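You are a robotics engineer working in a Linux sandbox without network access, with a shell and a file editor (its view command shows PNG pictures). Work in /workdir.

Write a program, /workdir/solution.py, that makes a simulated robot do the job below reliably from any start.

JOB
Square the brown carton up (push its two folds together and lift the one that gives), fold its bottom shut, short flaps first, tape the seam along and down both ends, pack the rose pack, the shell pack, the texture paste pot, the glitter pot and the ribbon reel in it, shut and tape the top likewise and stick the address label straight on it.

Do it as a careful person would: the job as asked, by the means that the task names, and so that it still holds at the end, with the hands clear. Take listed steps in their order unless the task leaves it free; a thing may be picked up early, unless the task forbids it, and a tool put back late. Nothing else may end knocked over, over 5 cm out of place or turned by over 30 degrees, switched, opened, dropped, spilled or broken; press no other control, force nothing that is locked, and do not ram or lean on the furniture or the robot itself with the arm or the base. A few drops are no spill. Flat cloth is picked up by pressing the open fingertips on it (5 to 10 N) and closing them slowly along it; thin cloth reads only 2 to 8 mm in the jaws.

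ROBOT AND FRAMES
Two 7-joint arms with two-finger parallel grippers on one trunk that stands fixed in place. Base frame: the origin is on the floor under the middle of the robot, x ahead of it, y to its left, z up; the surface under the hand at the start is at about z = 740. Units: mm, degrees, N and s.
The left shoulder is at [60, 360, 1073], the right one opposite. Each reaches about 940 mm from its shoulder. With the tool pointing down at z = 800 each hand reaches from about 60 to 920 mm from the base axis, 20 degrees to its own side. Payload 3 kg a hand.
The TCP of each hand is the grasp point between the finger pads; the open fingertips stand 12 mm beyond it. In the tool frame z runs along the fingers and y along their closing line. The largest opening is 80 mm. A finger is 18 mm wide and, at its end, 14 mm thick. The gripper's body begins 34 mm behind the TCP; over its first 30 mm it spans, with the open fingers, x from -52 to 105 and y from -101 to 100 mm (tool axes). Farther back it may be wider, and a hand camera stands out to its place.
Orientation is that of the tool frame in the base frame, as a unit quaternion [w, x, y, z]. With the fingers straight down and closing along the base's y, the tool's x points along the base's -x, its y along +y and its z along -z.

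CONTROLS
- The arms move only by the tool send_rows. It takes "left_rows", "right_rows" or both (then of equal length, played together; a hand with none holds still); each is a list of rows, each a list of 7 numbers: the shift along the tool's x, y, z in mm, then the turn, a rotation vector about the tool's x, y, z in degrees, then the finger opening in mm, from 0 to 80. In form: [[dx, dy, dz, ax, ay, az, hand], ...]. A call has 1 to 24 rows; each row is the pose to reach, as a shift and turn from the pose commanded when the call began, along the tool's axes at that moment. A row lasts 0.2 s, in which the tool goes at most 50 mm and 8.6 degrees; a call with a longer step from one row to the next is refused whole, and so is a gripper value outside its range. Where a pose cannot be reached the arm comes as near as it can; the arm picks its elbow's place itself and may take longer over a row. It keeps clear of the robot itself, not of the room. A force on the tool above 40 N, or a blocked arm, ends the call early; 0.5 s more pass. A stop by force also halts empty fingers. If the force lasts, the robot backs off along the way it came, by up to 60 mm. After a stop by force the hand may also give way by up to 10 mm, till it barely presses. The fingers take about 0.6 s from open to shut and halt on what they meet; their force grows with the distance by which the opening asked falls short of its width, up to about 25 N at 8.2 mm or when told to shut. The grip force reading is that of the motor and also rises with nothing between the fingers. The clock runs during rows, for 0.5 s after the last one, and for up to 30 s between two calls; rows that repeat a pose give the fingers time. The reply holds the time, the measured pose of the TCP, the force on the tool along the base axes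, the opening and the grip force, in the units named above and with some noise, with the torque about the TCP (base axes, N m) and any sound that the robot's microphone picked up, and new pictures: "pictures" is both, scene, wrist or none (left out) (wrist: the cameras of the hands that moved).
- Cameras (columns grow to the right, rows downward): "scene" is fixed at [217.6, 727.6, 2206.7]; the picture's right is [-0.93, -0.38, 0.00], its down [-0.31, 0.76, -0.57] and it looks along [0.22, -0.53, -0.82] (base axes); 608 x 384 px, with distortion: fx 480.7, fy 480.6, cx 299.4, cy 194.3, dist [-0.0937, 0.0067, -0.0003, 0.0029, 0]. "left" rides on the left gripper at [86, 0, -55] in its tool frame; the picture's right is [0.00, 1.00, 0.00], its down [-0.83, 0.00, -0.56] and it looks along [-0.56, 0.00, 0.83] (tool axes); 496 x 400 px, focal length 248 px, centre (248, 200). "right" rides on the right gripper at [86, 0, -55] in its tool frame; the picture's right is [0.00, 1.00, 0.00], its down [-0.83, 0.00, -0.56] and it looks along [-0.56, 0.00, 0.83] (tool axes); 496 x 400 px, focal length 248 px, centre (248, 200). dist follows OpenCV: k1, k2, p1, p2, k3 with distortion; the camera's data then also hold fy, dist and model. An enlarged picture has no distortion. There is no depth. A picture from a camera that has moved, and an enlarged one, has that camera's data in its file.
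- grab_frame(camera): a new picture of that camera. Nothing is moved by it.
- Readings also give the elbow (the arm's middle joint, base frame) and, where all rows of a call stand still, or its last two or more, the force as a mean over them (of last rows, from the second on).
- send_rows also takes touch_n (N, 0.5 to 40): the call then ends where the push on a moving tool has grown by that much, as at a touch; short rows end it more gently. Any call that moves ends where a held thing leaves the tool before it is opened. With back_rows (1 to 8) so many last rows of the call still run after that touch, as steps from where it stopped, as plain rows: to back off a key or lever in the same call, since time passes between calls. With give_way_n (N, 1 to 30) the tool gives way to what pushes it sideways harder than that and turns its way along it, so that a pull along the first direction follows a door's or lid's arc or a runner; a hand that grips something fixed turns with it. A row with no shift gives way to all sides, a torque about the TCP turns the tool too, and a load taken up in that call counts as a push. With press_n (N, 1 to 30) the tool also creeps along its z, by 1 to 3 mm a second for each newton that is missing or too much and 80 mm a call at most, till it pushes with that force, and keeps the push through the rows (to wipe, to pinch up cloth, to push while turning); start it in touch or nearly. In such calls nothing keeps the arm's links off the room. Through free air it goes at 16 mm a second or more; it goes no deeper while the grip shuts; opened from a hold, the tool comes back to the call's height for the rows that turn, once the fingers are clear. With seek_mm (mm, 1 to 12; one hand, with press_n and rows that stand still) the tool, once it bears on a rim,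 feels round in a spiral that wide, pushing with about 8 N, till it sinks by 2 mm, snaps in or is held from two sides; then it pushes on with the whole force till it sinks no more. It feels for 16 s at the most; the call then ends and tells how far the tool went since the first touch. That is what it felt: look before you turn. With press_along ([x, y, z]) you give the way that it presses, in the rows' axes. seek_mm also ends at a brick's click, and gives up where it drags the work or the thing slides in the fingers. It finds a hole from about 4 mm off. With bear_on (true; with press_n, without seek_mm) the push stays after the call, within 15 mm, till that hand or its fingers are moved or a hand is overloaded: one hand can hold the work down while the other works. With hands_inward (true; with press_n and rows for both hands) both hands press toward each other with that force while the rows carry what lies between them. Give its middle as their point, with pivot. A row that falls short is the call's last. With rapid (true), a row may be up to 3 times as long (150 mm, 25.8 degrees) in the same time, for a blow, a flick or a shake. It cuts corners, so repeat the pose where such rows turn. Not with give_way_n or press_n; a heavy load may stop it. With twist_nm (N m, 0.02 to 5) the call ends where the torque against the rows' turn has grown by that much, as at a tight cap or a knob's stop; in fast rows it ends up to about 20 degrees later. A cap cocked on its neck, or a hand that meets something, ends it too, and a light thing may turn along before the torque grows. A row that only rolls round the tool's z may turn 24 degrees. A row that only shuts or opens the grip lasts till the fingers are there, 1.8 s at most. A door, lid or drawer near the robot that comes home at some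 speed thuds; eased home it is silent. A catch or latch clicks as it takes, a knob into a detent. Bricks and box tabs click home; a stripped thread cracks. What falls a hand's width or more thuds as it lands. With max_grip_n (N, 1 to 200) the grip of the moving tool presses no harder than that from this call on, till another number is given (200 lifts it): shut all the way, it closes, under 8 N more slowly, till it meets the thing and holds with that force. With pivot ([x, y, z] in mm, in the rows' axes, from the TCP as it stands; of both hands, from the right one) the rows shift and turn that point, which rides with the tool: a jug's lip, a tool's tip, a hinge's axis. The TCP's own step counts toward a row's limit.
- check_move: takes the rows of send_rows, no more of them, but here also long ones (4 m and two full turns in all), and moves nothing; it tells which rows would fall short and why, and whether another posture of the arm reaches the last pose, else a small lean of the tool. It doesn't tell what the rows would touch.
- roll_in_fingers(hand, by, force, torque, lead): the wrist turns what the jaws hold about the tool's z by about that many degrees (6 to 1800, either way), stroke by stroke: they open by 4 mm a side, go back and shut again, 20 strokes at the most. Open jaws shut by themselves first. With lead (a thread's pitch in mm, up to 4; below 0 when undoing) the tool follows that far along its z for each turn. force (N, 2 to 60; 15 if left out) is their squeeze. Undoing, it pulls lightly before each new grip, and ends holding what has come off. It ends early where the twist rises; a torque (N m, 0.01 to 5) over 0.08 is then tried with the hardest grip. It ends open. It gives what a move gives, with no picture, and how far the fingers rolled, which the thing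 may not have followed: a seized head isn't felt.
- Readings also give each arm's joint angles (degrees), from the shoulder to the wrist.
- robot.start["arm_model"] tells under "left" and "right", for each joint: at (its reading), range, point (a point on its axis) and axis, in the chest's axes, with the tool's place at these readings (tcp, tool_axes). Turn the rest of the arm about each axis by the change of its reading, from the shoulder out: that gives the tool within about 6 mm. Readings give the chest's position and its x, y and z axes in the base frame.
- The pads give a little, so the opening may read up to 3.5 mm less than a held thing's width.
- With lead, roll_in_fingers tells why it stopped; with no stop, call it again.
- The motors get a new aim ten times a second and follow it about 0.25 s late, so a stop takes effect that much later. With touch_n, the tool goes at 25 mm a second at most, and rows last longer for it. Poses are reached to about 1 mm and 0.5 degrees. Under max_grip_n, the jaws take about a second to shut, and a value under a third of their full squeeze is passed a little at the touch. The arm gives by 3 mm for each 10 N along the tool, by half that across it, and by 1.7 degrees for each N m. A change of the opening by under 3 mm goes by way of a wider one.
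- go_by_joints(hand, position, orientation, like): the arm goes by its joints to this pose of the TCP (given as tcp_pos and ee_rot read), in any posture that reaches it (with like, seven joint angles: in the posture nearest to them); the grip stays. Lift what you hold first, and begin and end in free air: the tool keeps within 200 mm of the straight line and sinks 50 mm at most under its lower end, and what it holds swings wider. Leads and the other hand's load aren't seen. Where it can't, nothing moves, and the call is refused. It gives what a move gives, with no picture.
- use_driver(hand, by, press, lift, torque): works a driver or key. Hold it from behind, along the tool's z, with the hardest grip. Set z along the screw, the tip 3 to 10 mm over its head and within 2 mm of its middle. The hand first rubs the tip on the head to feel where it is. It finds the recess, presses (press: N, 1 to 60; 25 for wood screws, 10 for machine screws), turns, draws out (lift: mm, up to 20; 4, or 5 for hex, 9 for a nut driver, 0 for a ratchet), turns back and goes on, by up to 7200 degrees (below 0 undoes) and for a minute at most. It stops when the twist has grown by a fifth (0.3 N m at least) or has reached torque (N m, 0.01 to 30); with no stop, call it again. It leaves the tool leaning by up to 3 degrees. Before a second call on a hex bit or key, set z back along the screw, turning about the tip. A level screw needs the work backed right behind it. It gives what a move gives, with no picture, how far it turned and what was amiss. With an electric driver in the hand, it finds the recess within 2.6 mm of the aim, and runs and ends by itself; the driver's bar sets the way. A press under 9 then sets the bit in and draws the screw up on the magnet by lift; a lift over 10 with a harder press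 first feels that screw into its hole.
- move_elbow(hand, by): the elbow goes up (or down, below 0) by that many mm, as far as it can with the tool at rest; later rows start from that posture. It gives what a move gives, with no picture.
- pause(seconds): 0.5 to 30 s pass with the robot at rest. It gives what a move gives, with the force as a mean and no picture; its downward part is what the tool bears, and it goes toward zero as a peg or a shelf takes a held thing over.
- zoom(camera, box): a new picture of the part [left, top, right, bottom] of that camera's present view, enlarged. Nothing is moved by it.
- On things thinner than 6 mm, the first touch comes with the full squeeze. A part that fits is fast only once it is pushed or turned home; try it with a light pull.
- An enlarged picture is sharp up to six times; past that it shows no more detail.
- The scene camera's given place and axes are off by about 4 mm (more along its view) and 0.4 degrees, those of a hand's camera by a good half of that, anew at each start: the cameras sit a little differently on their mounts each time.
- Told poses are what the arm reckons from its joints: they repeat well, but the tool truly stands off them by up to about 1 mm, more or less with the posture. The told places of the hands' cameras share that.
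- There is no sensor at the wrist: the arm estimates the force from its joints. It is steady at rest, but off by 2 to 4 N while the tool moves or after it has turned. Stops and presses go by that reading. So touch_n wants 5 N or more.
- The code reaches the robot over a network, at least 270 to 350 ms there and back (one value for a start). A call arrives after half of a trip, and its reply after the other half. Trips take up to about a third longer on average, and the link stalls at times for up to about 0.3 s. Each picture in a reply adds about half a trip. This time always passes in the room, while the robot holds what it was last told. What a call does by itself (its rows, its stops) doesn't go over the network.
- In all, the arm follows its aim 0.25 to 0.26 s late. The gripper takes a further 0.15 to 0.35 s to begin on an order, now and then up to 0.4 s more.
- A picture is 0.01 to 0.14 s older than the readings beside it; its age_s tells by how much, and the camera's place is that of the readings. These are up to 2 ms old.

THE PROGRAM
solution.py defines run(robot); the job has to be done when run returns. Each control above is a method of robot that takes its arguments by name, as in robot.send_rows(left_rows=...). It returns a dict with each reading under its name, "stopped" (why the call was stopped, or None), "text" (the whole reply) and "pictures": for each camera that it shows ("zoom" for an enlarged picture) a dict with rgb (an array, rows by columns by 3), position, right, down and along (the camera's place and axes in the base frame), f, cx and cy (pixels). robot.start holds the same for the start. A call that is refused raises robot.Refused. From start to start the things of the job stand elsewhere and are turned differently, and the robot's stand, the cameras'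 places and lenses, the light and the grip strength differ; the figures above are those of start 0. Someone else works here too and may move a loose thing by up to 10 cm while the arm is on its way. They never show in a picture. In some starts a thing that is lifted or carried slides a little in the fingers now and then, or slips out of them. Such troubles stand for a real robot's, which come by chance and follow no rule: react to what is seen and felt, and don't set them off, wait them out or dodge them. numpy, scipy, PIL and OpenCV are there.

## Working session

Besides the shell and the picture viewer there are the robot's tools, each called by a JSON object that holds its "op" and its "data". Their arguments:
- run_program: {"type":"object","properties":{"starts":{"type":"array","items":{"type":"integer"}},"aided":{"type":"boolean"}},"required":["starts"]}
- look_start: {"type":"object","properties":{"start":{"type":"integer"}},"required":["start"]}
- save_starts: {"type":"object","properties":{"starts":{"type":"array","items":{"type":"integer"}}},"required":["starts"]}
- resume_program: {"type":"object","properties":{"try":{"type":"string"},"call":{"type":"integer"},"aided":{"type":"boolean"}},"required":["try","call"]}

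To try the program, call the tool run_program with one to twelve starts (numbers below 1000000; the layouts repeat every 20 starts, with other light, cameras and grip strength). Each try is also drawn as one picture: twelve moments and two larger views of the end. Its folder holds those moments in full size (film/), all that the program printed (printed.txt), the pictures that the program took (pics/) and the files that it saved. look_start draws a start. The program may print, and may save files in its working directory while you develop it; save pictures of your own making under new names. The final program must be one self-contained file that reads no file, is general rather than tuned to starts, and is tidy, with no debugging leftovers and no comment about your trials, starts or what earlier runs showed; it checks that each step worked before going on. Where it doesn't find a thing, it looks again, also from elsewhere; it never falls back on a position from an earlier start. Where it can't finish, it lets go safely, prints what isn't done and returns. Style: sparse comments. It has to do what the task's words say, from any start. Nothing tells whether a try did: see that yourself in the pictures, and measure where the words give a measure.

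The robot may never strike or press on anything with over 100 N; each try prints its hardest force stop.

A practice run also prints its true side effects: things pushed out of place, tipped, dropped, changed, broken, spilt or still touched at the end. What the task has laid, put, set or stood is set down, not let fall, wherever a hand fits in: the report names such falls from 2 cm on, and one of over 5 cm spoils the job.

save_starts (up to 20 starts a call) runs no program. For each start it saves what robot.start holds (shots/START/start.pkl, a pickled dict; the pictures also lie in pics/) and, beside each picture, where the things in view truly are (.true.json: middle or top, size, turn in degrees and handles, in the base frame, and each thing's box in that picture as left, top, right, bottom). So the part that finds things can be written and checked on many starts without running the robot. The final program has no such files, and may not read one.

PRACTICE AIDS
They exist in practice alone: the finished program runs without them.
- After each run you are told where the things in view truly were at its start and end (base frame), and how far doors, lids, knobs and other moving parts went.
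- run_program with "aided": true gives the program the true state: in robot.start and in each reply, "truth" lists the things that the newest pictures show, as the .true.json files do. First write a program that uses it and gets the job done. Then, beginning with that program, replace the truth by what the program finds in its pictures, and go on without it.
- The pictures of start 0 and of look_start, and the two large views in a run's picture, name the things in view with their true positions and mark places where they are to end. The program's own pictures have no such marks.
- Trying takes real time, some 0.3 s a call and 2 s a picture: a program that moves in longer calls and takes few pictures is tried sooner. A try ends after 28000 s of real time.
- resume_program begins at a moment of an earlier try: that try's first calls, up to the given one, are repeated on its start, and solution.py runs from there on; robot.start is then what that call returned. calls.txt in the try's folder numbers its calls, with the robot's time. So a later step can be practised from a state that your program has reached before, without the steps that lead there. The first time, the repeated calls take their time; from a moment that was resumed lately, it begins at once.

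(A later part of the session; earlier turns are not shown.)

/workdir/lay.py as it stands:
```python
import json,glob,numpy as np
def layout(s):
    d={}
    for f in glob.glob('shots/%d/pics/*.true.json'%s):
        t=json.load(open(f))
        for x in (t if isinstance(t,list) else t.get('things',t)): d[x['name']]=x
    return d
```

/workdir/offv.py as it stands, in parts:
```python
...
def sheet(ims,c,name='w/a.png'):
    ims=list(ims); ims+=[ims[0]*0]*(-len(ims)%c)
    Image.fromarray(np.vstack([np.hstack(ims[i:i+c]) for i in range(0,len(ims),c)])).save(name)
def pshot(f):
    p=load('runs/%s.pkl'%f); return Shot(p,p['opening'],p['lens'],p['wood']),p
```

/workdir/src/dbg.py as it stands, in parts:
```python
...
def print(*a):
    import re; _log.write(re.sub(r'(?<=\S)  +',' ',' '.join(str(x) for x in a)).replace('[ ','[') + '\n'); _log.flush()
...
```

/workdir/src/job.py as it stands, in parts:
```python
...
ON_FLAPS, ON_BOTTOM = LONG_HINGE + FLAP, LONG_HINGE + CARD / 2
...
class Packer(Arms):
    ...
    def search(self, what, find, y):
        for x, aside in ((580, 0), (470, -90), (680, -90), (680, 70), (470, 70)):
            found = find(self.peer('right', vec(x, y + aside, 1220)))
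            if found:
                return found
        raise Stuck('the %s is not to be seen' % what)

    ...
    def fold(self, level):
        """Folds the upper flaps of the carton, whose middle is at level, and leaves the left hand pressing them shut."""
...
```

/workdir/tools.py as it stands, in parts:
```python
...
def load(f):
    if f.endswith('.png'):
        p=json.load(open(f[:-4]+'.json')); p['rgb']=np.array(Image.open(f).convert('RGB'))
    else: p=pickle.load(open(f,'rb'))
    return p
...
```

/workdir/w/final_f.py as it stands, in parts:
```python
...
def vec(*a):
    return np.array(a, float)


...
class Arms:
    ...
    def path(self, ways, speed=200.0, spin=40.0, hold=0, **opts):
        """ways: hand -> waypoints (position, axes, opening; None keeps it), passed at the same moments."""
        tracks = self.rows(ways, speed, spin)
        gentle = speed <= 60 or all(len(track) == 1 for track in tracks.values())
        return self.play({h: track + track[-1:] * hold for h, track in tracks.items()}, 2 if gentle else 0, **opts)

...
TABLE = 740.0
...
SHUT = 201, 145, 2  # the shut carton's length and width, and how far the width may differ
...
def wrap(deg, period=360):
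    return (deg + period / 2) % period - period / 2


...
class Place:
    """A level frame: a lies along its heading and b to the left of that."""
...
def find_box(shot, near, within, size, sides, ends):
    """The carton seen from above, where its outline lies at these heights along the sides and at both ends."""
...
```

```bash
cd /workdir && sed -n 298,570p src/job.py
```

```text
        low, down = start.mid[2], end.mid[2]
        first = max((first + d for d in (0, -3, 3, -6, 6, -10, -15)), key=ease)
        last = first + 90
        for sway in (25, 0):
            for h in HANDS[::-1]:
                self.ready(h, course(h, first), sway)
            both((0, low + 50, first, 35), (0, low, first, 15), speed=150)
            both((0, low, first, -3.5), speed=25, hold=2)
            with suppress(Stuck):
                both(*[(t, TABLE + lift, first + 90 * t, -3.5) for t in np.linspace(0, 1, 7)], (1, down + 10, last, -3.5),
                     speed=100, spin=25)
                break
            both((0, TABLE + lift, first, -3.5), (0, low, first, -3.5), (0, low, first, 35), (0, 1070, 0, 70), speed=60, spin=25)
        else:
            raise Stuck('the hands cannot turn the carton')
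        both((1, down, last, -3.5), speed=25, hold=1)
        both((1, down, last, 15), (1, down + 60, last / 2, 45), (1, 1060, 0, 70), speed=150)
        self.park('left')

    def stand_up(self):
        box = self.box
        self.box = Place((max(box.mid[0], self.bench.front + 95), box.mid[1]), box.deg, TABLE)
        self.tip_over(box.place(-4, -20, 98.5, 90), self.box.place(0, 25, ON_FLAPS + 20, 90), 103.5, -30, 190)
        self.carry(2 * ON_FLAPS)

    def carry(self, height):
        """Takes the open carton to the station by a long flap."""
        goal = self.station
        for _ in range(4):
            box = self.see_box(height, (height - 4,) * 2)
            by = wrap(goal.deg - box.deg - 25, 180) + 25
            if abs(by) < 5 and np.linalg.norm(box.mid - goal.mid) < 14:
                self.box = Place(box.mid, goal.deg - by, TABLE)
                self.box.skew = box.skew
                return

            def pinch(t, z, opening=None):
                now = Place(box.mid + (goal.mid - box.mid) * t, goal.deg - by * (1 - t), TABLE)
                return now.at(0, -HALF_WIDE, height - 15 + z), tool(-Z, -now.a), opening

            self.ready('right', [pinch(0, 70), pinch(0, 0), pinch(0.5, 0), pinch(1, 0)])
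            self.move('right', *pinch(0, 0, 60), speed=100)
            self.move('right', grip=0, hold=2)
            if self.width('right') > 1:
                self.path({'right': [pinch(t, 30) for t in np.linspace(0, 1, 5)] + [pinch(1, 0)]}, speed=100)
            self.move('right', grip=40, hold=2)
            self.box = goal
        raise Stuck('the carton does not stay in its place')

    def fold(self, level):
        """Folds the upper flaps of the carton, whose middle is at level, and leaves the left hand pressing them shut."""
        rim = level + ON_FLAPS
        for end in (1, -1):
            box = self.box
            hinge = heading(box.deg + 90 + box.skew)
            inward = -end * np.cross(hinge, Z)

            def edge(deg, z):
                return touch(box.at(end * HALF_LONG, 0, level + SHORT_HINGE + FLAP * cos(deg) + 1.75 * sin(deg) + z)
                             - 35 * hinge + inward * (FLAP * sin(deg) - 5), -hinge, 0)

            self.grip['right'] = 0
            self.ready('right', [edge(0, 45), edge(90, 0)])
            self.move('right', *edge(0, 8), hold=2)
            self.move('right', *edge(0, -4.5), speed=25, hold=1)
            arc = (8, -4.5), (16, -4), (30, -2), (45, -1.5), (60, -1), (75, -1), (90, -1), (108, -1)
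            self.path({'right': [edge(*w) for w in arc]}, speed=50, hold=1)
            self.path({'right': [edge(80, 3), edge(60, 3), edge(45, 3), edge(45, 70)]}, speed=150)
            self.see_box(rim, (rim - 4 if end > 0 else level + SHORT_HINGE, level + SHORT_HINGE))
        box = self.box

        def pin(z):
            return touch(box.at(0, 34, level + SHORT_HINGE + 1.75 + z), box.b, 15, 80)

        def push(h, deg, gap=0):
            return self.outside(h, level, deg, gap)

        self.ready('right', [(push('right', 0, 60)[0] + 130 * Z, push('right', 0)[1]), push('right', 0), push('right', 90)])
        self.move('right', *push('right', 0, 50))
        self.ready('left', [pin(115), pin(0), push('left', 0, 30), push('left', 85), self.press(level, -72, 0, 0, 40)])
        self.move('left', *pin(50))
        self.move('left', *pin(-10), speed=60, hold=1)
        self.path({'right': [push('right', deg) for deg in range(-24, 90, 12)]}, speed=50, hold=1)
        self.path({'left': [pin(90), (pin(90)[0] + 110 * box.b, push('left', 0)[1], 0), push('left', 0, 50), push('left', -22)]})
        self.path({'left': [push('left', deg) for deg in range(-11, 90, 11)]}, speed=50, hold=1)
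        self.path({'left': [push('left', 60, 3), push('left', 40, 5), self.press(level, -30, 40, 75, 70, 80),
                            self.press(level, -72, 12, 65, 40, 80)]}, speed=120)
        self.path({'left': [self.press(level, -72, 6, 30, 40, 80), self.press(level, -72, 0, 0, 40)]}, speed=50)
        self.bear('left', 18)
        self.move('right', *push('right', 80, 120))
        top = self.see_box(level + ON_BOTTOM, size=SHUT).place(z=level + ON_BOTTOM)
        self.box = along_seam(self.view, top)

    def press(self, level, a, b, z, bearing, opening=60):
        """The left hand on the shut flaps, leaning toward the robot (bearing 0) or the left (90)."""
        return touch(self.box.at(a, b, level + ON_BOTTOM + z), heading(self.box.deg + 180 - bearing), 40, opening)

    def put_back(self, h):
        if h in self.taken_at:
            p, R = self.taken_at[h]
            self.rise(h, 1040)
            self.ready(h, [(vec(p[0], p[1], 1060), R), (p, R)])
            self.move(h, p + 25 * Z, speed=150)
            self.move(h, p - 5 * Z, touch_n=7, speed=15)
            del self.taken_at[h]
            self.move(h, grip=min(self.width(h) + 25, 80), hold=2)
            self.move(h, p + 250 * Z)

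    def right_gun(self):
        """Brings a gun that has tumbled over or lies too far away one step nearer to lying handy."""
        gun, home = self.gun, self.gun_home or self.gun
        goal = Place((min(home.mid[0], 660), max(home.mid[1], -660)), 10, TABLE)
        if gun.fallen in SIDE:
            ways = [tipping(gun, goal, SIDE[gun.fallen])]
        elif gun.fallen and all(goal.place(a).near(gun.place(a), 50) for a in (0, -150)):
            ways = [flipping(gun, goal, by) for by in (-180, 180)]
        else:
            goal = Place(goal.mid, gun.deg + np.clip(wrap(goal.deg - gun.deg), -110, 110), TABLE)
            ways = [dragging(gun, goal, lean, by) for lean in (0, 13, 26) for by in (0, 180)]
        way = max(ways, key=lambda poses: min(self.chain['right'].follow(poses)[1], 20))
        self.ready('right', way)
        self.move('right', way[1][0] + 50 * Z)
        if not self.move('right', *way[1], touch_n=12):
            self.move('right', grip=0, hold=4, max_grip_n=FIRM)
            self.taken_at['right'] = way[1][:2]
            self.path({'right': way[2:]}, speed=100, hold=1)
            del self.taken_at['right']
            self.move('right', grip=80, hold=2)
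            self.move('right', way[-1][0] - 70 * way[-1][1][:, 2], speed=50)
            self.gun = goal

    def lies_handy(self, gun):
        return not gun.fallen and self.chain['right'].follow([handle(gun, -55, z) for z in (300, 0)])[1] > 0

    def see_gun(self):
        """Looks at the gun, from just over its handle where it lies handy, and tells whether it has stayed in its place."""
        last = self.gun
        if self.lies_handy(last):
            self.rise('right', 1060)
            self.grip['right'] = 80
            self.ready('right', [handle(last, -73, z) for z in (290, 0)], sway=12)
            self.move('right', *handle(last, -73, 150))
            shot = self.shot('right')
        else:
            shot = self.peer('right', last.at(-50, -27, 380))
        self.gun = find_gun(shot) or self.search('tape gun', find_gun, -540)
        return last.place(-73, -27).near(self.gun.place(-73, -27), 20)

    def take_gun(self):
        """Takes the gun by its handle with a finger against the roll, which keeps it from turning in the grip."""
        for _ in range(14):
            if not self.see_gun():
                continue
            gun = self.gun
            if not self.lies_handy(gun):
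                self.right_gun()
                continue
            self.move('right', *handle(gun, -73, 55, 56))
            if self.move('right', *handle(gun, -73, 0), touch_n=12):
                continue
            self.move('right', *handle(gun, -68, 0, 24.5), speed=20, hold=3)
            self.move('right', *handle(gun, -55, 0), speed=15, hold=1)
            self.move('right', grip=0, hold=2, max_grip_n=FIRM)
            if 18 < self.width('right') < 26:
                self.gun_home = self.gun_home or gun
                self.taken_at['right'] = handle(self.gun_home, -61, 0)[:2]
                aloft = np.minimum(handle(gun, -55, 300)[0], (660, np.inf, np.inf))
                self.path({'right': [handle(gun, -55, z) for z in (3, 9, 18, 30, 48)] + [(aloft,)]}, speed=120)
                return
            self.move('right', grip=56, hold=2)
        raise Stuck('the tape gun could not be taken up')

    def tape(self, level):
        for again in range(3):
            if again:
                self.ready('left', [self.press(level, *w) for w in ((-72, 0, 120, 40), (-72, 0, 0, 40), (0, 58, 0, 90))])
                self.path({'left': [self.press(level, -72, 0, z, 40) for z in (20, 0)]}, speed=80)
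                self.bear('left', 18)
            self.use_gun(level)
            self.see_box(level + ON_BOTTOM, size=SHUT)
            if all(self.see_tape(level, end) for end in (-1, 1)):
                return
            self.park('right')
        raise Stuck('the tape does not stick')

    def see_tape(self, level, end):
        R = touch(Z, end * self.box.a, -10)[1]
        self.ready('right', [(self.box.at(end * 250, 0, 300 + 0.6 * level) - R @ LENS, R)])
        return is_taped(self.view, self.shot('right'), self.box.place(z=level + ON_BOTTOM), end)

    def use_gun(self, level):
        rolled = False
        for _ in range(7):
            with suppress(Slipped):
                self.take_gun()
                if not rolled:
                    away = self.roll_tape(level)
                    rolled = True
                    self.move('left', *self.press(level, 0, 100, 130, 90))
                    self.park('left')
                    self.path({'right': away})
                return self.put_back('right')
        raise Stuck('the tape gun keeps slipping')

    def roll_tape(self, level):
        """Rolls the tape up the far end, along the seam and down the near end, cuts it, and tells the way back."""
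        box, droop, out = self.box, 0, 0

        def roller(a, z, lean, b=0):
            head, back = box.a * sin(lean) - Z * cos(lean), box.a * cos(lean) + Z * sin(lean)
            R = tool(box.b * cos(droop) + head * sin(droop), -head)
            return box.at(a, b, level + z) - 166 * head + 32.5 * back - out * box.b, R, 0

        def roll(*ways, speed=50):
            self.path({'right': [roller(*w) for w in ways]}, speed=speed, spin=20, hold=2)
            return self.heard('rip')

        self.path({'right': [GUN_HIGH, roller(125, 255 - level, 30, -100), roller(135, 110, 0, -20)]}, hold=2)
        self.aim['right'] = self.pose('right')
        # At both ends the way lies inside the wall: the gun gives in the grip, and that sets the push.
        depth, steep = (np.interp(self.last['right_grip_force'], (20, 30), span) for span in ((19, 9), (70, 62)))
        for _ in range(4):
            seen = gun_in_hand(self.shot('right'), *self.pose('right'))
            if not seen or seen[0] > 5:
                # The side of the carton pushes a drooped head straight.
                droop = 0
                roll((60, 110, 0, -175), (60, 25, 0, -175), speed=200)
                roll((60, 25, 0, -101))
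                roll((60, 25, 0, -130), (60, 110, 0, -130), (135, 110, 0), speed=120)
                continue
            droop, out = seen
            roll((135, 80, 0), (128, -2, 0), speed=120)
            if roll((115 - depth, -2, 0), (115 - 1.4 * depth, 46, 0), speed=35):
                break
            roll((135, 46, 0), (135, 110, 0), speed=120)
            depth += 5
        else:
            raise Stuck('the tape does not take hold')
        roll((112, 56, 6), (110, 78, 22), (90, 78, 30))
        if not self.move('right', *roller(90, 52, 30), touch_n=7, speed=15):
            raise Stuck('the roller does not meet the flaps')
        self.aim['right'] = self.pose('right')
        top = self.pos('right')[2] - roller(90, 0, 30)[0][2]
        roll((90, top - 3, 30), (50, top - 4, 30))
        self.path({'left': [self.press(level, *w) for w in ((-72, 0, 25, 40), (-50, 55, 25, 65), (0, 58, 25, 90), (0, 58, 8, 90))]}, speed=100)
        self.bear('left', 18)
        roll((50, top - 5, 30), (-99, top - 8, 45), (-106, top - 3, 48), (-116, top - 2, 58), (-123, top - 16, steep))
        roll((-123, top - 18, steep), (-111, top - 18, steep), (-105, top - 58, steep), speed=25)
        roll((-114, top - 58, 42), (-145, top - 52, 42), (-145, 130, 30), speed=100)
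        return [roller(125, 255 - level, 30, -100), GUN_HIGH]

    def turn_over(self):
        box, goal = self.see_box(ON_FLAPS + ON_BOTTOM, size=SHUT), self.station
        halfway = goal.place(deg=-12)
        self.tip_over(box.place(-15, 0, ON_FLAPS), halfway.place(z=118.5), 73.5, -30, 185)
        self.box = halfway.place(-33)
        box = self.see_box(207, size=(170, 145, 3))
        self.tip_over(box.place(9, 0, 103.5), goal.place(z=ON_BOTTOM + 24), 73.5, -60, 145)
        self.box = goal
        self.see_box(ON_BOTTOM + ON_FLAPS, (ON_BOTTOM + ON_FLAPS - 4,) * 2)

    def outside(self, h, level, deg, gap=0):
        """The shut fingers on the outside of a long flap that leans inward by deg."""
        side = SIDE[h] * self.box.b
        up, out = Z * cos(deg) - side * sin(deg), Z * sin(deg) + side * cos(deg)
        R = tool(-Z - side, side)
        point = self.box.at(z=level + LONG_HINGE) + side * HALF_WIDE + up * (55 - max(deg, 0) / 9)
        return point + out * (1.75 + gap + 9 * abs(R[:, 0] @ out)) - 12 * R[:, 2], R, 0

    def spread(self):
        """Bends both long top flaps outward, to let a hand down to the rim."""
        def inside(h, deg, z=0):
```

```bash
cd /workdir && grep -n -v '^  \. ' runs/113_start435/log.txt | tail -42 | cut -c1-220; echo; sed -n '/ 8[0-9] t/,/ 110 t/p' runs/113_start435/log.txt | cut -c1-170; ls runs/113_start435 runs/113_start435/film
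```

```text
2:  p1 right survey
4:  p2 left survey
5:  p3 right survey
6:== survey t=4.6
10:  p4 right slide_flat/see_flat/see_flat
11:     flat true [489. -277. 746.] az 174 up 0.00 th 2 ERR [-2.3 -0.9] 0.2 skew 0.0
20:  p5 right slide_flat/see_flat/see_flat
21:     flat true [554. -298. 746.] az -103 up -0.00 th 2 ERR [-1.1 -1.2] 0.2 skew 0.0
29:  p6 right slide_flat/see_flat/see_flat
30:     flat true [560. -295. 746.] az -92 up -0.00 th 2 ERR [-0.8 0.1] 1.6 skew 0.0
31:== slide t=50.6
55:  p7 right square/see_sleeve
56:== square t=110.0
67:  p8 right stand_up/carry/see_box/see_box
68:     f1.07 true [563. -213. 861.] az -90 up 1.00 th 89 ERR [-0.5 -1. ] -0.3 skew -1.0
76:  p9 right stand_up/carry/see_box/see_box
77:     f1.03 true [548. -246. 861.] az 13 up 1.00 th 82 ERR [-0.7 0.3] 0.1 skew -7.5
78:== stand t=163.9
86:  p10 right fold/see_box/see_box
87:     f1.02 true [550. -239. 861.] az 9 up 1.00 th 87 rb=58 ERR [-1.1 1.1] -0.2 skew -2.5
95:  p11 right fold/see_box/see_box
96:     f0.92 true [547. -238. 861.] az 9 up 1.00 th 87 lb=59 rb=58 ERR [-1.5 0.9] -0.1 skew -3.0
111:  p12 right fold/see_box/see_box
112:     f0.80 true [550. -239. 861.] az 10 up 1.00 th 87 B ERR [-1.3 0.4] 0.1 skew -2.5
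113:== fold1 t=244.2
116:  p13 right tape/use_gun/take_gun/see_gun
125:  p14 right tape/use_gun/roll_tape
126:    moved teal tape gun [501. -636. 769.] -> [760. -217. 1110.] 103.0 92 [956.0, 1265.0]
127:    in hand (np.float64(2.081443275186465), np.float64(0.39567445491870146)) (array([-28.2, 17. , 1.8]), 92) grip 34.3
131:  p15 right tape/use_gun/roll_tape
132:    moved teal tape gun [760. -217. 1110.] -> [758. -200. 1109.] -106.0 90 [956.0, 1263.0]
133:    in hand (np.float64(2.1577166717962375), np.float64(0.6193348217677048)) (array([-28.3, 17.7, 1.9]), 90) grip 34.1
137:  p16 right tape/use_gun/roll_tape
138:    in hand (np.float64(2.326437610969838), np.float64(0.7398183314897206)) (array([-28.4, 17.6, 1.3]), 90) grip 34.0
142:  p17 right tape/use_gun/roll_tape
143:    in hand (np.float64(1.908528647695169), np.float64(0.9887761471311585)) (array([-28.1, 17.2, 2.5]), 89) grip 34.0
148:FAILED tape1 Stuck('the roller does not meet the flaps') tape:1121/use_gun:1139/roll_tape:1183
149:      true [550. -239. 861.] az 10 up 1.00 th 87 kb=90 lb=90 fb=90 ft=2 
150:      true [550. -239. 861.] az 11 up 1.00 th 87 kb=90 lb=90 fb=90 
151:      true [550. -239. 861.] az 10 up 1.00 th 87 B 

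  . 80 t192 fold:1007 | r [448 -288 991] F[1 -4 9] w0.0 ## r[-26 -25 37 152 20 49 -101]457
  . 81 t196 fold:1009 | r [514 -281 901] F[0 -5 4] w0.0 ## r[-33 3 42 145 -4 33 -84]367
  . 82 t198 fold:1010 | r [497 -283 1043] F[3 -4 0] w0.0 ## r[-30 -20 39 140 15 57 -99]509
  . 83 t199 see_box/peer/rise:757 | r [497 -283 1060] F[1 -5 -1] w0.0 ## r[-30 -22 38 138 15 60 -99]527
  . 84 t203 see_box/peer/ready:180 | r [605 -237 1138] F[-1 4 1] w80.0 ## r[-29 23 50 84 -9 103 21]619
  p11 right fold/see_box/see_box
     f0.92 true [547. -238. 861.] az 9 up 1.00 th 87 lb=59 rb=58 ERR [-1.5 0.9] -0.1 skew -3.0
  . 86 t208 fold/ready:180 | r [568 -384 1106] F[2 -7 -5] w80.0 ## r[-55 3 38 114 38 87 -126]549
  . 87 t210 fold:1021 | r [567 -374 976] F[1 -7 -5] w0.0 ## r[-55 14 42 123 34 70 -130]422
  . 88 t214 fold/ready:180 | l [541 -209 1037] F[-2 2 0] w49.9 ## l[31 32 22 84 -5 53 -30]477
  . 89 t216 fold:1023 | l [541 -209 974] F[-2 1 1] w80.0 ## l[31 36 22 88 -6 46 -30]415
  . 90 t218 fold:1024 | l [542 -209 917] F[-2 2 6] w80.0 ## l[32 40 20 89 -7 40 -30]356
  . 91 t222 fold:1025 | r [551 -272 936] F[4 -8 1] w0.0 ## r[-48 15 46 131 42 56 -130]380
  . 92 t225 fold:1026 | l [528 -129 968] F[-1 3 -1] w0.0 ## l[-3 31 53 119 39 7 -80]364
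  . 93 t229 fold:1027 | l [540 -204 935] F[0 -3 7] w0.0 ## l[14 41 42 106 31 6 -72]321
  . 94 t232 fold:1028 | l [471 -237 995] F[0 3 0] w80.0 ## l[100 34 -46 111 13 10 23]362
  . 95 t235 fold:1030 | l [474 -248 934] F[-1 4 8] w59.7 ## l[95 41 -40 108 16 5 24]300
  . 96 t237 fold/bear:158 | l [474 -249 928] F[0 4 15] w59.5 ## l[94 42 -40 108 16 4 24]292
  . 97 t239 fold:1032 | r [554 -293 1054] F[2 -6 -7] w0.0 ## r[-52 0 45 125 44 76 -125]496
  . 98 t240 see_box/peer/rise:757 | r [554 -292 1060] F[1 -8 -6] w0.0 ## r[-52 -1 45 125 45 77 -125]502
  . 99 t244 see_box/peer/ready:180 | r [602 -237 1069] F[0 3 2] w80.0 ## r[-30 24 49 94 -10 94 21]550
  p12 right fold/see_box/see_box
     f0.80 true [550. -239. 861.] az 10 up 1.00 th 87 B ERR [-1.3 0.4] 0.1 skew -2.5
== fold1 t=244.2
  . 101 t248 see_gun/ready/jump:163 JUMP | r [464 -655 1059] F[1 2 0] w80.0 ## r[-28 -7 -7 129 -1 58 -42]525
  . 102 t250 use_gun/take_gun/see_gun:1084 | r [465 -656 919] F[1 2 2] w80.0 ## r[-28 6 -8 137 1 38 -44]386
  p13 right tape/use_gun/take_gun/see_gun
  . 104 t252 tape/use_gun/take_gun:1100 | r [466 -657 824] F[0 2 1] w55.9 ## r[-29 19 -7 136 5 25 -47]290
  . 105 t255 tape/use_gun/take_gun:1101 | r [467 -658 769] F[-2 0 2] w55.9 ## r[-30 28 -5 135 7 18 -48]235
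  . 106 t257 tape/use_gun/take_gun:1103 | r [471 -656 769] F[-1 -1 -1] w24.9 ## r[-30 28 -5 134 7 18 -48]235
  . 107 t259 tape/use_gun/take_gun:1104 | r [484 -655 770] F[-1 -1 0] w24.9 ## r[-29 29 -5 132 7 19 -47]235
  . 108 t261 tape/use_gun/take_gun:1105 | r [484 -655 770] F[-1 -1 0] w22.3 ## r[-29 29 -5 132 7 19 -47]235
  . 109 t265 tape/use_gun/take_gun:1110 | r [483 -655 1069] F[-1 -2 -4] w21.9 ## r[-26 -5 -8 125 -1 60 -41]535
  . 110 t271 tape/use_gun/roll_tape:1160 | r [724 -247 1142] F[-2 3 -4] w21.9 ## r[-16 37 9 80 77 105 55]440
runs/113_start435:
calls.txt
f0left.pkl
f0left.png
f0right.pkl
f0right.png
f0scene.pkl
f0scene.png
film
film.png
log.txt
p01.pkl
p02.pkl
p03.pkl
p04.pkl
p05.pkl
p06.pkl
p07.pkl
p08.pkl
p09.pkl
p10.pkl
p11.pkl
p12.pkl
p13.pkl
p14.pkl
p15.pkl
p16.pkl
p17.pkl
pics
printed.txt
solution.py
st_fold1.pkl
st_slide.pkl
st_square.pkl
st_stand.pkl
st_survey.pkl

runs/113_start435/film:
00_0s.png
01_20s.png
02_46s.png
03_67s.png
04_83s.png
05_106s.png
06_142s.png
07_169s.png
08_199s.png
09_235s.png
10_296s.png
11_314s.png
```

```bash
cd /workdir && sed -n '/ 31[0-9] t/,/ 346 t/p' runs/113_start432/log.txt | cut -c1-190; ls runs/113_start432/film
```

```text
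  . 310 t722 pack/take:1355 | l [630 147 810] F[1 0 -1] w52.5 ## l[-10 39 30 110 -15 41 -108]278
  . 311 t724 pack/take:1356 | l [629 147 784] F[0 1 0] w52.5 ## l[-9 42 29 109 -17 39 -107]252
  . 312 t726 pack/take:1357 | l [629 147 784] F[0 1 1] w36.7 ## l[-9 42 29 109 -17 39 -107]251
  . 313 t728 pack/take:1360 | l [629 147 1014] F[0 0 -1] w36.7 ## l[-17 20 39 106 -4 63 -112]483
  . 314 t732 pack/stow:1376 | l [512 -202 1004] F[1 2 0] w36.7 ## l[22 46 42 71 -20 77 -107]472
  . 315 t734 pack/stow:1377 | l [512 -202 859] F[-1 0 0] w36.7 ## l[23 55 38 77 -24 62 -107]327
  . 316 t738 pack/stow:1380 | l [503 -206 825] F[2 -1 3] w36.7 ## l[24 57 36 78 -26 58 -106]291
  . 317 t740 pack/stow:1383 | l [503 -206 826] F[2 1 1] w45.7 ## l[24 57 36 78 -26 58 -105]292
  . 318 t742 pack/stow:1385 | l [514 -201 1002] F[2 0 2] w45.7 ## l[22 46 41 70 -20 78 -108]470
  . 319 t743 see_spread/park/rise:757 | l [516 -200 1057] F[2 0 2] w45.7 ## l[24 45 42 63 -18 85 -109]526
  . 320 t747 park/ready/jump:163 JUMP | l [410 361 1119] F[0 -3 2] w45.7 ## l[0 -38 0 147 0 71 0]586
  . 321 t750 see_box/peer/ready:180 | r [612 -193 1042] F[2 0 2] w79.7 ## r[4 21 13 92 2 90 16]525
  p43 right pack/see_spread/see_box/see_box
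    moved glitter pot [630. 144. 765.] -> [505. -209. 796.] -137.0 0 [777.0, 815.0]
     f0.96 true [556. -192. 792.] az -168 up -1.00 th 88 lb=90 kt=-50 ft=-50 ERR [-1.3 -0.6] -0.2 skew 2.0
== glitter t=750.0
  . 323 t752 hunt/park/rise:757 | r [612 -193 1060] F[2 1 3] w79.7 ## r[4 21 13 90 2 92 16]544
  . 324 t755 hunt/park/ready:180 | r [410 -520 1121] F[1 -1 2] w79.7 ## r[-14 -31 -9 141 -5 70 -20]588
  . 325 t758 hunt/peer/ready:180 | l [643 66 986] F[-1 -4 1] w79.7 ## l[14 39 14 73 2 91 26]468
  p44 left pack/take/find/hunt
  . 327 t763 pack/take/ready:180 | l [609 33 993] F[0 0 2] w79.7 ## l[14 27 24 94 -24 72 -44]469
  . 328 t765 pack/take:1352 | l [608 32 858] F[1 -1 2] w79.7 ## l[16 37 21 98 -29 58 -38]335
  p45 left pack/take/feel
  . 330 t768 pack/take/feel:1334 | l [608 74 791] F[0 0 0] w0.0 ## l[9 40 20 107 -29 42 -42]264
  . 331 t770 pack/take/feel:1335 | l [609 74 785] F[0 1 2] w0.0 ## l[10 41 20 106 -29 42 -42]259
  . 332 t770 pack/take/feel:1338 | l [610 76 799] F[2 1 0] w0.0 ## l[9 39 20 107 -28 43 -42]272
  . 333 t772 pack/take:1355 | l [610 66 800] F[0 1 1] w66.1 ## l[10 40 20 106 -29 43 -42]273
  . 334 t774 pack/take:1356 | l [610 66 774] F[2 0 0] w66.1 ## l[11 43 19 105 -30 41 -41]247
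  . 335 t776 pack/take:1357 | l [610 66 773] F[2 -1 1] w50.7 ## l[11 43 19 105 -30 41 -41]246
  . 336 t778 pack/take:1360 | l [609 67 1004] F[1 -1 0] w50.7 ## l[6 20 27 103 -17 63 -50]475
  . 337 t781 pack/stow:1376 | l [554 -134 1003] F[3 0 0] w7.0 heard: thud## l[18 34 36 87 -29 66 -88]469
   note: stopped in row 9 (left hand): the held thing left the tool; the commanded pose is now the measured one
  . 338 t783 pack/clear_hands:1475 | l [555 -131 1004] F[1 2 0] w27.0 ## l[18 34 36 87 -29 66 -88]469
  . 339 t784 clear_hands/park/rise:757 | l [556 -128 1061] F[0 0 0] w27.0 ## l[18 31 37 83 -27 72 -90]526
  . 340 t789 clear_hands/park/ready:180 | l [410 363 1121] F[0 -4 1] w27.0 ## l[-17 -39 14 146 10 72 -9]588
  . 341 t791 park/ready/jump:163 JUMP | l [411 360 1120] F[-2 -3 0] w27.0 ## l[0 -38 0 146 0 71 0]587
  . 342 t794 see_box/peer/ready:180 | r [611 -192 1042] F[3 0 2] w79.7 ## r[4 21 13 92 2 90 17]526
  p46 right pack/see_spread/see_box/see_box
    moved ribbon reel [610. 67. 759.] -> [582. -34. 753.] -123.0 0 [740.0, 766.0]
     f0.97 true [556. -192. 792.] az -168 up -1.00 th 88 lb=90 kt=-50 ft=-50 ERR [-0.8 -0.4] -0.2 skew 2.0
  . 344 t796 hunt/park/rise:757 | r [611 -192 1060] F[2 0 2] w79.7 ## r[4 21 13 90 2 92 17]542
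  . 345 t799 hunt/park/ready:180 | r [411 -521 1120] F[2 -3 3] w79.7 ## r[-14 -31 -9 141 -5 70 -20]587
  . 346 t802 hunt/peer/ready:180 | l [644 66 986] F[-2 -3 1] w79.7 ## l[14 39 14 73 2 90 26]466
00_0s.png
01_34s.png
02_70s.png
03_97s.png
04_149s.png
05_212s.png
06_302s.png
07_420s.png
08_585s.png
09_686s.png
10_805s.png
11_863s.png
```

```bash
cd /workdir && grep -n "def along_seam" -A28 src/see.py; grep -n "def find_box" -A42 src/see.py; cat offv.py | head -60
```

```text
220:def along_seam(shot, top):
221-    """The shut carton, placed by the end of its seam, which marks the far edge while a hand hides the near one."""
222-    along = np.arange(20, 150)
223-    light = np.nan_to_num(shot.at(top.at(along[:, None, None], np.arange(-9, 9.1, 0.5)[:, None]))[..., 0])
224-    dark = np.median(light, axis=1)[:, None] - light
225-    k = np.clip(np.argmax(dark[:40].mean(axis=0)), 3, 33)
226-    dark = dark[:, k - 3:k + 4].max(axis=1)
227-    top = top.place(along[np.argmax(np.cumsum(np.minimum(dark / np.median(dark[:40]), 0.8) - 0.5))] - 94)
228-    return Place(top.at(edge_pair(shot, top.mid, top.deg - 90, 122, SHUT[0], 8, 1.5, 6)[0]), top.deg, TABLE)
229-
230-
231-def find_sleeve(shot, near):
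232-    """By how many degrees the lying carton has opened, and where it would lie if it were flat."""
233-    found = []
234-    for deg in (3, 13, 23, 33, 45, 60, 90):
235-        top, shrunk = 7 + 140 * sin(deg), 140 - 140 * cos(deg)
236-        box = find_box(shot, near.place(-shrunk / 2), 130, (342 - shrunk, 243, 4), top, (top if deg == 90 else 7, top))
237-        if box:
238-            found.append((box.fit, deg, box.place(shrunk / 2)))
239-    return max(found)[1:] if found else (0, find_flat(shot, near.mid, 130))
240-
241-
242-def find_gun(shot):
243-    """The middle of the tape roll and the heading from the handle to the head, as if the gun lay the right way up."""
244-    def teal(z):
245-        plan = Plan(shot, z, step=1.5)
246-        return plan.patches((plan.red < -0.6) & (plan.blue > 0.05), close=3, clean=4, least=1200)
247-
248-    guns = [Place(mid, wrap(deg + way), TABLE).place(122, 27) for mid, long, short, deg, _ in teal(TABLE + 38)
203:def find_box(shot, near, within, size, sides, ends):
204-    """The carton seen from above, where its outline lies at these heights along the sides and at both ends."""
205-    def fitted(mid, deg, swing, handicap):
206-        shift, lean, one = edge_pair(shot, mid, deg, size[0] - 30, size[1], 16, size[2], swing)
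207-        mid = vec(*(mid + shift * heading(deg + 90))[:2], TABLE + np.mean(ends))
208-        shift, deg, other = edge_pair(shot, mid, lean - 90, 122, size[0], 22, 1.5, 9, ends[1] - ends[0])
209-        box = Place(mid + shift * heading(lean), lean, TABLE)
210-        box.skew, box.fit = deg + 90 - lean, np.mean(one + other) * (min(one) > 0.45) - handicap
211-        return box
212-
213-    above = shot.eye[2] - TABLE
214-    outline = size[0] * (above - sides) / (above - np.mean(ends)), size[1]
215-    _, mid, deg = spot_card(shot, TABLE + sides, outline, near.mid, within, near.deg + np.arange(-45, 46, 3))
216-    box = best_of([fitted(near.at(z=sides), near.deg, 5, 0), fitted(mid, deg, 15, 0.025)])
217-    return box if box.fit > 0.57 else None
218-
219-
220-def along_seam(shot, top):
221-    """The shut carton, placed by the end of its seam, which marks the far edge while a hand hides the near one."""
222-    along = np.arange(20, 150)
223-    light = np.nan_to_num(shot.at(top.at(along[:, None, None], np.arange(-9, 9.1, 0.5)[:, None]))[..., 0])
224-    dark = np.median(light, axis=1)[:, None] - light
225-    k = np.clip(np.argmax(dark[:40].mean(axis=0)), 3, 33)
226-    dark = dark[:, k - 3:k + 4].max(axis=1)
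227-    top = top.place(along[np.argmax(np.cumsum(np.minimum(dark / np.median(dark[:40]), 0.8) - 0.5))] - 94)
228-    return Place(top.at(edge_pair(shot, top.mid, top.deg - 90, 122, SHUT[0], 8, 1.5, 6)[0]), top.deg, TABLE)
229-
230-
231-def find_sleeve(shot, near):
232-    """By how many degrees the lying carton has opened, and where it would lie if it were flat."""
233-    found = []
234-    for deg in (3, 13, 23, 33, 45, 60, 90):
235-        top, shrunk = 7 + 140 * sin(deg), 140 - 140 * cos(deg)
236-        box = find_box(shot, near.place(-shrunk / 2), 130, (342 - shrunk, 243, 4), top, (top if deg == 90 else 7, top))
237-        if box:
238-            found.append((box.fit, deg, box.place(shrunk / 2)))
239-    return max(found)[1:] if found else (0, find_flat(shot, near.mid, 130))
240-
241-
242-def find_gun(shot):
243-    """The middle of the tape roll and the heading from the handle to the head, as if the gun lay the right way up."""
244-    def teal(z):
245-        plan = Plan(shot, z, step=1.5)
from tools import *
from lay import layout
import time
for f in ('core','kin','see'): exec(open('src/%s.py'%f).read())
np.set_printoptions(precision=1,suppress=True,linewidth=200)
def offs(s):
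    st=pickle.load(open('shots/%d/start.pkl'%s,'rb'))
    return [lens_offset([st['pictures'][h],load('sv/%s_%d.pkl'%(k,s))]) for h,k in zip(HANDS,('a0','a1'))]
def shots(s,w=1):
    o=offs(s); return [Shot(load('sv/%s_%d.pkl'%(k,s)),80,w*(o[i] if o[i] is not None else 0*X)) for k,i in (('a0',0),('a1',1),('b0',0))]
def u8(a,lo,hi): return np.uint8(np.clip((np.nan_to_num(a)-lo)/(hi-lo),0,1)*255)
def sheet(ims,c,name='w/a.png'):
    ims=list(ims); ims+=[ims[0]*0]*(-len(ims)%c)
    Image.fromarray(np.vstack([np.hstack(ims[i:i+c]) for i in range(0,len(ims),c)])).save(name)
def pshot(f):
    p=load('runs/%s.pkl'%f); return Shot(p,p['opening'],p['lens'],p['wood']),p
```

```bash
cd /workdir && python3 - <<E
from offv import *
import pickle, cv2
ims=[]
for r in ('113_start435/p12','113_start432/p47','113_start432/p49','113_start432/p50'):
    d=pickle.load(open('runs/%s.pkl'%r,'rb'))
    print(type(d), d.keys() if isinstance(d,dict) else len(d))
    s=pshot(r)
    ims.append(s.rgb if hasattr(s,'rgb') else None)
print([k for k in vars(s)])
E
```

```text
<class 'dict'> dict_keys(['position', 'right', 'down', 'along', 'f', 'cx', 'cy', 'age_s', 'rgb', 'truth', 'lens', 'wood', 'opening', 'hand', 'step', 'by', 'poses', 'near'])
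<class 'dict'> dict_keys(['position', 'right', 'down', 'along', 'f', 'cx', 'cy', 'age_s', 'rgb', 'truth', 'lens', 'wood', 'opening', 'hand', 'step', 'by', 'poses', 'near'])
<class 'dict'> dict_keys(['position', 'right', 'down', 'along', 'f', 'cx', 'cy', 'age_s', 'rgb', 'truth', 'lens', 'wood', 'opening', 'hand', 'step', 'by', 'poses', 'near'])
<class 'dict'> dict_keys(['position', 'right', 'down', 'along', 'f', 'cx', 'cy', 'age_s', 'rgb', 'truth', 'lens', 'wood', 'opening', 'hand', 'step', 'by', 'poses', 'near'])Traceback (most recent call last):
  File "<stdin>", line 9, in <module>
TypeError: vars() argument must have __dict__ attribute
```

```bash
cd /workdir && python3 - <<E
from offv import *
import pickle, cv2
ims=[]
for r in ('113_start435/p12','113_start432/p47','113_start432/p49','113_start432/p50'):
    s,p=pshot(r)
    ims.append(cv2.resize(p['rgb'],None,fx=1.4,fy=1.4,interpolation=cv2.INTER_CUBIC))
sheet(ims,2)
E
```

```text
(no output)
```

View /workdir/w/a.png

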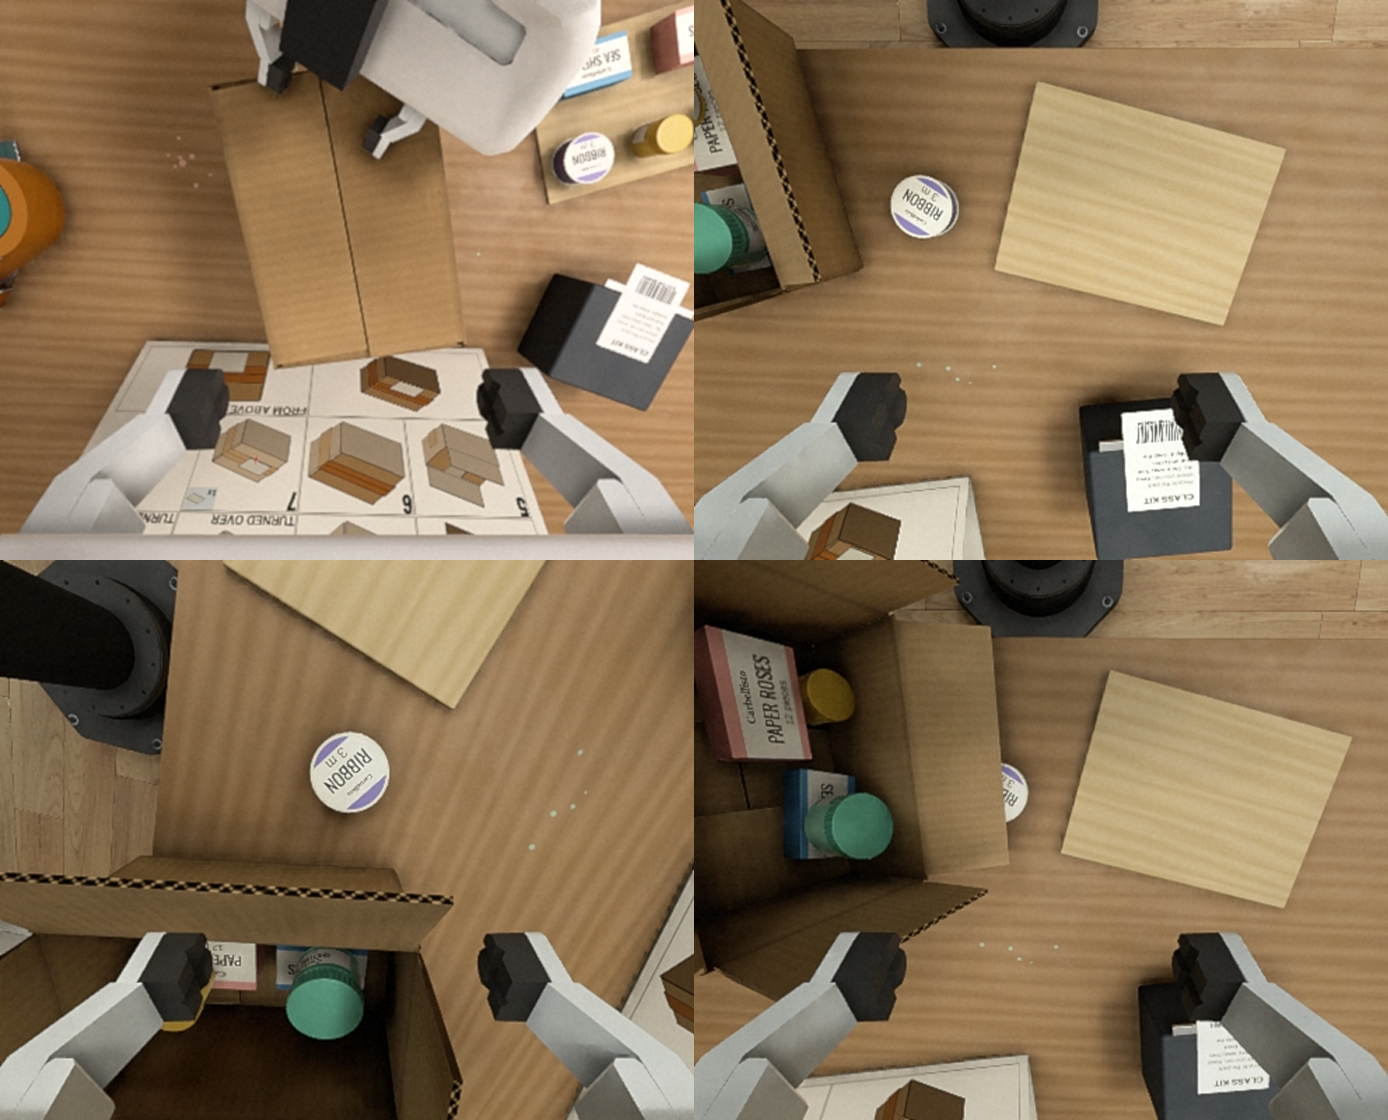

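```bash
cd /workdir && grep -n "^class Shot" -A45 src/see.py; python3 - <<E
import pickle
c=pickle.load(open('w/boxcases.pkl','rb'))
print(len(c), c[0] if not isinstance(c,dict) else list(c.items())[0])
E
```

```text
75:class Shot:
76-    """A hand camera's picture as brightness and two colour differences, all relative to the wood."""
77-
78-    def __init__(self, pic, opening, offset, wood=None):
79-        self.axes = np.array([pic['right'], pic['down'], pic['along']], float)
80-        self.eye = np.array(pic['position'], float) + offset @ self.axes
81-        self.f, self.centre = pic['f'], vec(pic['cx'], pic['cy']) - 0.5
82-        r, g, b = np.log(np.asarray(pic['rgb'], np.float32) + 8).transpose(2, 0, 1)
83-        tone = np.dstack([g, r - g, b - g])
84-        hidden = np.zeros(g.shape, np.uint8)
85-        for s in (-1, 1):
86-            u = 1.08 * opening - 3
87-            finger = [(u, 272), (1.2 * u + 52, 272), (1.5 * u + 125, 345), (1.8 * u + 150, 400), (u + 20, 400), (u, 350)]
88-            cv2.fillPoly(hidden, [np.int32([(self.centre[0] + s * x, y) for x, y in finger])], 1)
89-        soft = cv2.blur(tone, (5, 5))[hidden == 0]
90-        brown = soft[(soft[:, 1] - soft[:, 2] > 0.3) & (np.abs(soft[:, 1] + soft[:, 2] + 0.1) < 0.2)]
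91-        base = np.median(brown if len(brown) > 500 else soft, axis=0)
92-        self.wood = base[1:] if wood is None else wood
93-        self.tone = tone - np.float32([base[0], *self.wood])
94-        self.tone[hidden > 0] = np.nan
95-
96-    def at(self, points):
97-        """The tones seen at these points (rows x columns x 3); nan where they are out of sight."""
98-        d = (points - self.eye) @ self.axes.T
99-        uv = np.float32(self.centre + self.f * d[..., :2] / np.maximum(d[..., 2:], 1))
100-        return cv2.remap(self.tone, uv[..., 0], uv[..., 1], cv2.INTER_LINEAR, borderValue=(np.nan,) * 3)
101-
102-
103-class Plan:
104-    """A shot laid out on the level plane at height z."""
105-
106-    def __init__(self, shot, z, low=(200, -950), high=(1100, 600), step=2.0):
107-        self.low, self.step, self.z = np.array(low[:2], float), step, z
108-        x, y = np.meshgrid(np.arange(low[0], high[0], step), np.arange(low[1], high[1], step))
109-        self.points = np.dstack([x, y, np.full_like(x, z)])
110-        tone = shot.at(self.points)
111-        self.seen = np.isfinite(tone[..., 0])
112-        self.tone = np.nan_to_num(tone)
113-        self.light, self.red, self.blue = self.tone.transpose(2, 0, 1)
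114-
115-    def like(self, colour, within):
116-        return np.hypot(self.red - colour[0], self.blue - colour[1]) < within
117-
118-    def on_wood(self, mask, part):
119-        """Whether a patch is wholly in sight, with wood round that part of it."""
120-        near, around = (cv2.dilate(mask, disc(r / self.step)) > mask for r in (4, 20))
1327 ('053_start1/p07', 'open0', ((206, 152, 14), 243.4, (239.4, 239.4)), array([ 528.25661967, -205.48445434,  861.1411427 ]), -89.7191517994883)
```

```bash
cd /workdir && cat src/spy.py | sed -n 1,140p | grep -n "near\|true\|def " | head -40
```

```text
5:def gun_in_hand(shot,p,R):
8:    def __init__(s,robot):
11:    def __getattr__(s,k):
12:        def f(**a):
28:    def __init__(self,robot):
30:    def picture(self,h):
33:        pickle.dump(dict(p,truth=self.rep.get('truth'),lens=self.lens[h],wood=self.wood[h],opening=self.width(h),hand=h,step=self.step,by=st,poses={k:self.pose(k) for k in HANDS},near=getattr(self,'box',None) and self.box.__dict__),open('p%02d.pkl'%self.count,'wb'))
41:    def see_flat(self):
43:    def see_box(self,*a,**k):
45:    def spy(self,tag,name=None):
49:    def mark(self,name):
55:    def restore(self,b):
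60:def steps(A,a='survey',b='label'):
```

```bash
cd /workdir && sed -n 30,48p src/spy.py; python3 - <<E
import pickle,collections
c=pickle.load(open('w/boxcases.pkl','rb'))
print(collections.Counter(x[1] for x in c))
print([x for x in c if 'shut' in x[1] or 'press' in x[1]][:3])
E
sed -n 1,30p src/dbg.py
```

```text
    def picture(self,h):
        self.rep=self.robot.grab_frame(camera=h); p=self.rep['pictures'][h]; self.count+=1
        st=[x.name for x in traceback.extract_stack()[:-1] if x.name not in('steps','run','<module>','_run_code','_run_module_as_main','shot','peer')]
        pickle.dump(dict(p,truth=self.rep.get('truth'),lens=self.lens[h],wood=self.wood[h],opening=self.width(h),hand=h,step=self.step,by=st,poses={k:self.pose(k) for k in HANDS},near=getattr(self,'box',None) and self.box.__dict__),open('p%02d.pkl'%self.count,'wb'))
        print('  p%d'%self.count,h,'/'.join(st))
        for x in self.rep.get('truth') or []:
            if x['name'] in list(GOODS)+[LABEL,'teal tape gun','order board','label feeder','carton leaflet']:
                c=np.array(x['centre']); o=self.where.get(x['name'])
                if o is not None and np.linalg.norm(c-o)>4: print('    moved',x['name'],o,'->',c,x['yaw'],x['tilt'],x['foot_top_z'])
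                self.where[x['name']]=c
        return p
    def see_flat(self):
        r=super().see_flat(); tell(self.rep,'flat',r); return r
    def see_box(self,*a,**k):
        r=super().see_box(*a,**k); tell(self.rep,'f%.2f'%r.fit,r); return r
    def spy(self,tag,name=None):
        r=zoomat(self,'right',self.box.at(0,33,115),150,name) if name else self.robot.grab_frame(camera='left')
        x=T(r,LABEL)
        if x: print('   ',tag,x['centre'],x['yaw'],x['tilt'],x['foot_top_z'])
Counter({'spread': 453, 'open0': 243, 'shut': 220, 'open1': 118, 'open2': 118, 'shutH': 115, 'side': 60})
[('053_start1/p11', 'shutH', ((201, 145, 2), 174.15, (174.15, 174.15)), array([ 555.31824934, -187.05850574,  861.23446995]), 9.206459791120537), ('053_start2/p13', 'shutH', ((201, 145, 2), 174.15, (174.15, 174.15)), array([ 556.5090758 , -195.09454503,  861.34958363]), 9.53120847120547), ('056_start2/p04', 'shut', ((201, 145, 2), 174.15, (174.15, 174.15)), array([ 557.53151862, -192.56251547,  861.15942089]), 10.505096884681976)]

from PIL import Image
import pickle
np.set_printoptions(precision=1, suppress=True, linewidth=200)
def show(A, tag='', hands=HANDS, q=False):
    s = tag + ' t=%.0f' % A.last['time']
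    for h in hands:
        s += ' | %s p%s F%s w%.1f' % (h[0], A.pos(h), A.force(h), A.width(h))
        if q: s += ' q%s' % A.joints(h).round().astype(int)
    print(s)
def truth(rep, pat=''):
    t = rep.get('truth')
    if isinstance(t, dict): t = t.get('things', t)
    for x in (t or []):
        if isinstance(x, dict) and pat in x['name']:
            print('   ', {k: v for k, v in x.items() if k not in ('box', 'moves', 'shut_open')})
import sys
_log = open('log.txt', 'w')
def print(*a):
    import re; _log.write(re.sub(r'(?<=\S)  +',' ',' '.join(str(x) for x in a)).replace('[ ','[') + '\n'); _log.flush()
def campose(eye, target, up):
    along=unit(target-eye); right=unit(np.cross(along,up)); down=np.cross(along,right)
    C=np.column_stack([right,down,along]); Ct=np.column_stack([[0,1,0],[-0.827,0,-0.562],[-0.562,0,0.827]])
    R=Rot.from_matrix(C@Ct.T).as_matrix()
    return eye-R@vec(86,0,-55),R
def dproj(pic,P):
    d=np.asarray(P,float)-np.array(pic['position'])
    z=d@np.array(pic['along'])
    return np.array([pic['cx']+pic['f']*(d@np.array(pic['right']))/z, pic['cy']+pic['f']*(d@np.array(pic['down']))/z]),z
def keep(pic,name):
```

```bash
cd /workdir && cat > seamcases.py <<'E'
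from offv import *
import re,glob,os
exec(open('src/job.py').read())
def cases():
    out=[]
    for f in sorted(glob.glob('runs/*/log.txt')):
        L=open(f).read().split('\n'); run=f.split('/')[1]
        for i,l in enumerate(L):
            m=re.match(r'== fold(\d)',l)
            if not m: continue
            lev=(ON_FLAPS if m.group(1)=='1' else ON_BOTTOM)+ON_BOTTOM
            t=re.search(r'true \[(.*?)\] az (-?\d+)',L[i-1])
            ps=[x for x in L[max(0,i-8):i] if re.match(r'\s+p\d+ right',x)]
            if not t or not ps: continue
            n=int(re.match(r'\s+p(\d+)',ps[-1]).group(1))
            if os.path.exists('runs/%s/p%02d.pkl'%(run,n)):
                out.append(('%s/p%02d'%(run,n),lev,np.array([float(x) for x in t.group(1).split()]),wrap(int(t.group(2)),180)))
    return out
E
python3 - <<'E'
exec(open('seamcases.py').read())
C=cases(); print(len(C))
D=[]
for f,lev,mid,az in C:
    try: s,p=pshot(f)
    except Exception as e: continue
    near=Place(mid+vec(3,2,0),az+1,TABLE)
    b=find_box(s,near,110,SHUT,lev,(lev,lev))
    if not b: print('none',f); continue
    D.append((f,lev,mid,az,b.mid,b.deg))
pickle.dump(D,open('w/seamcases.pkl','wb'))
E
```

```text
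138
```

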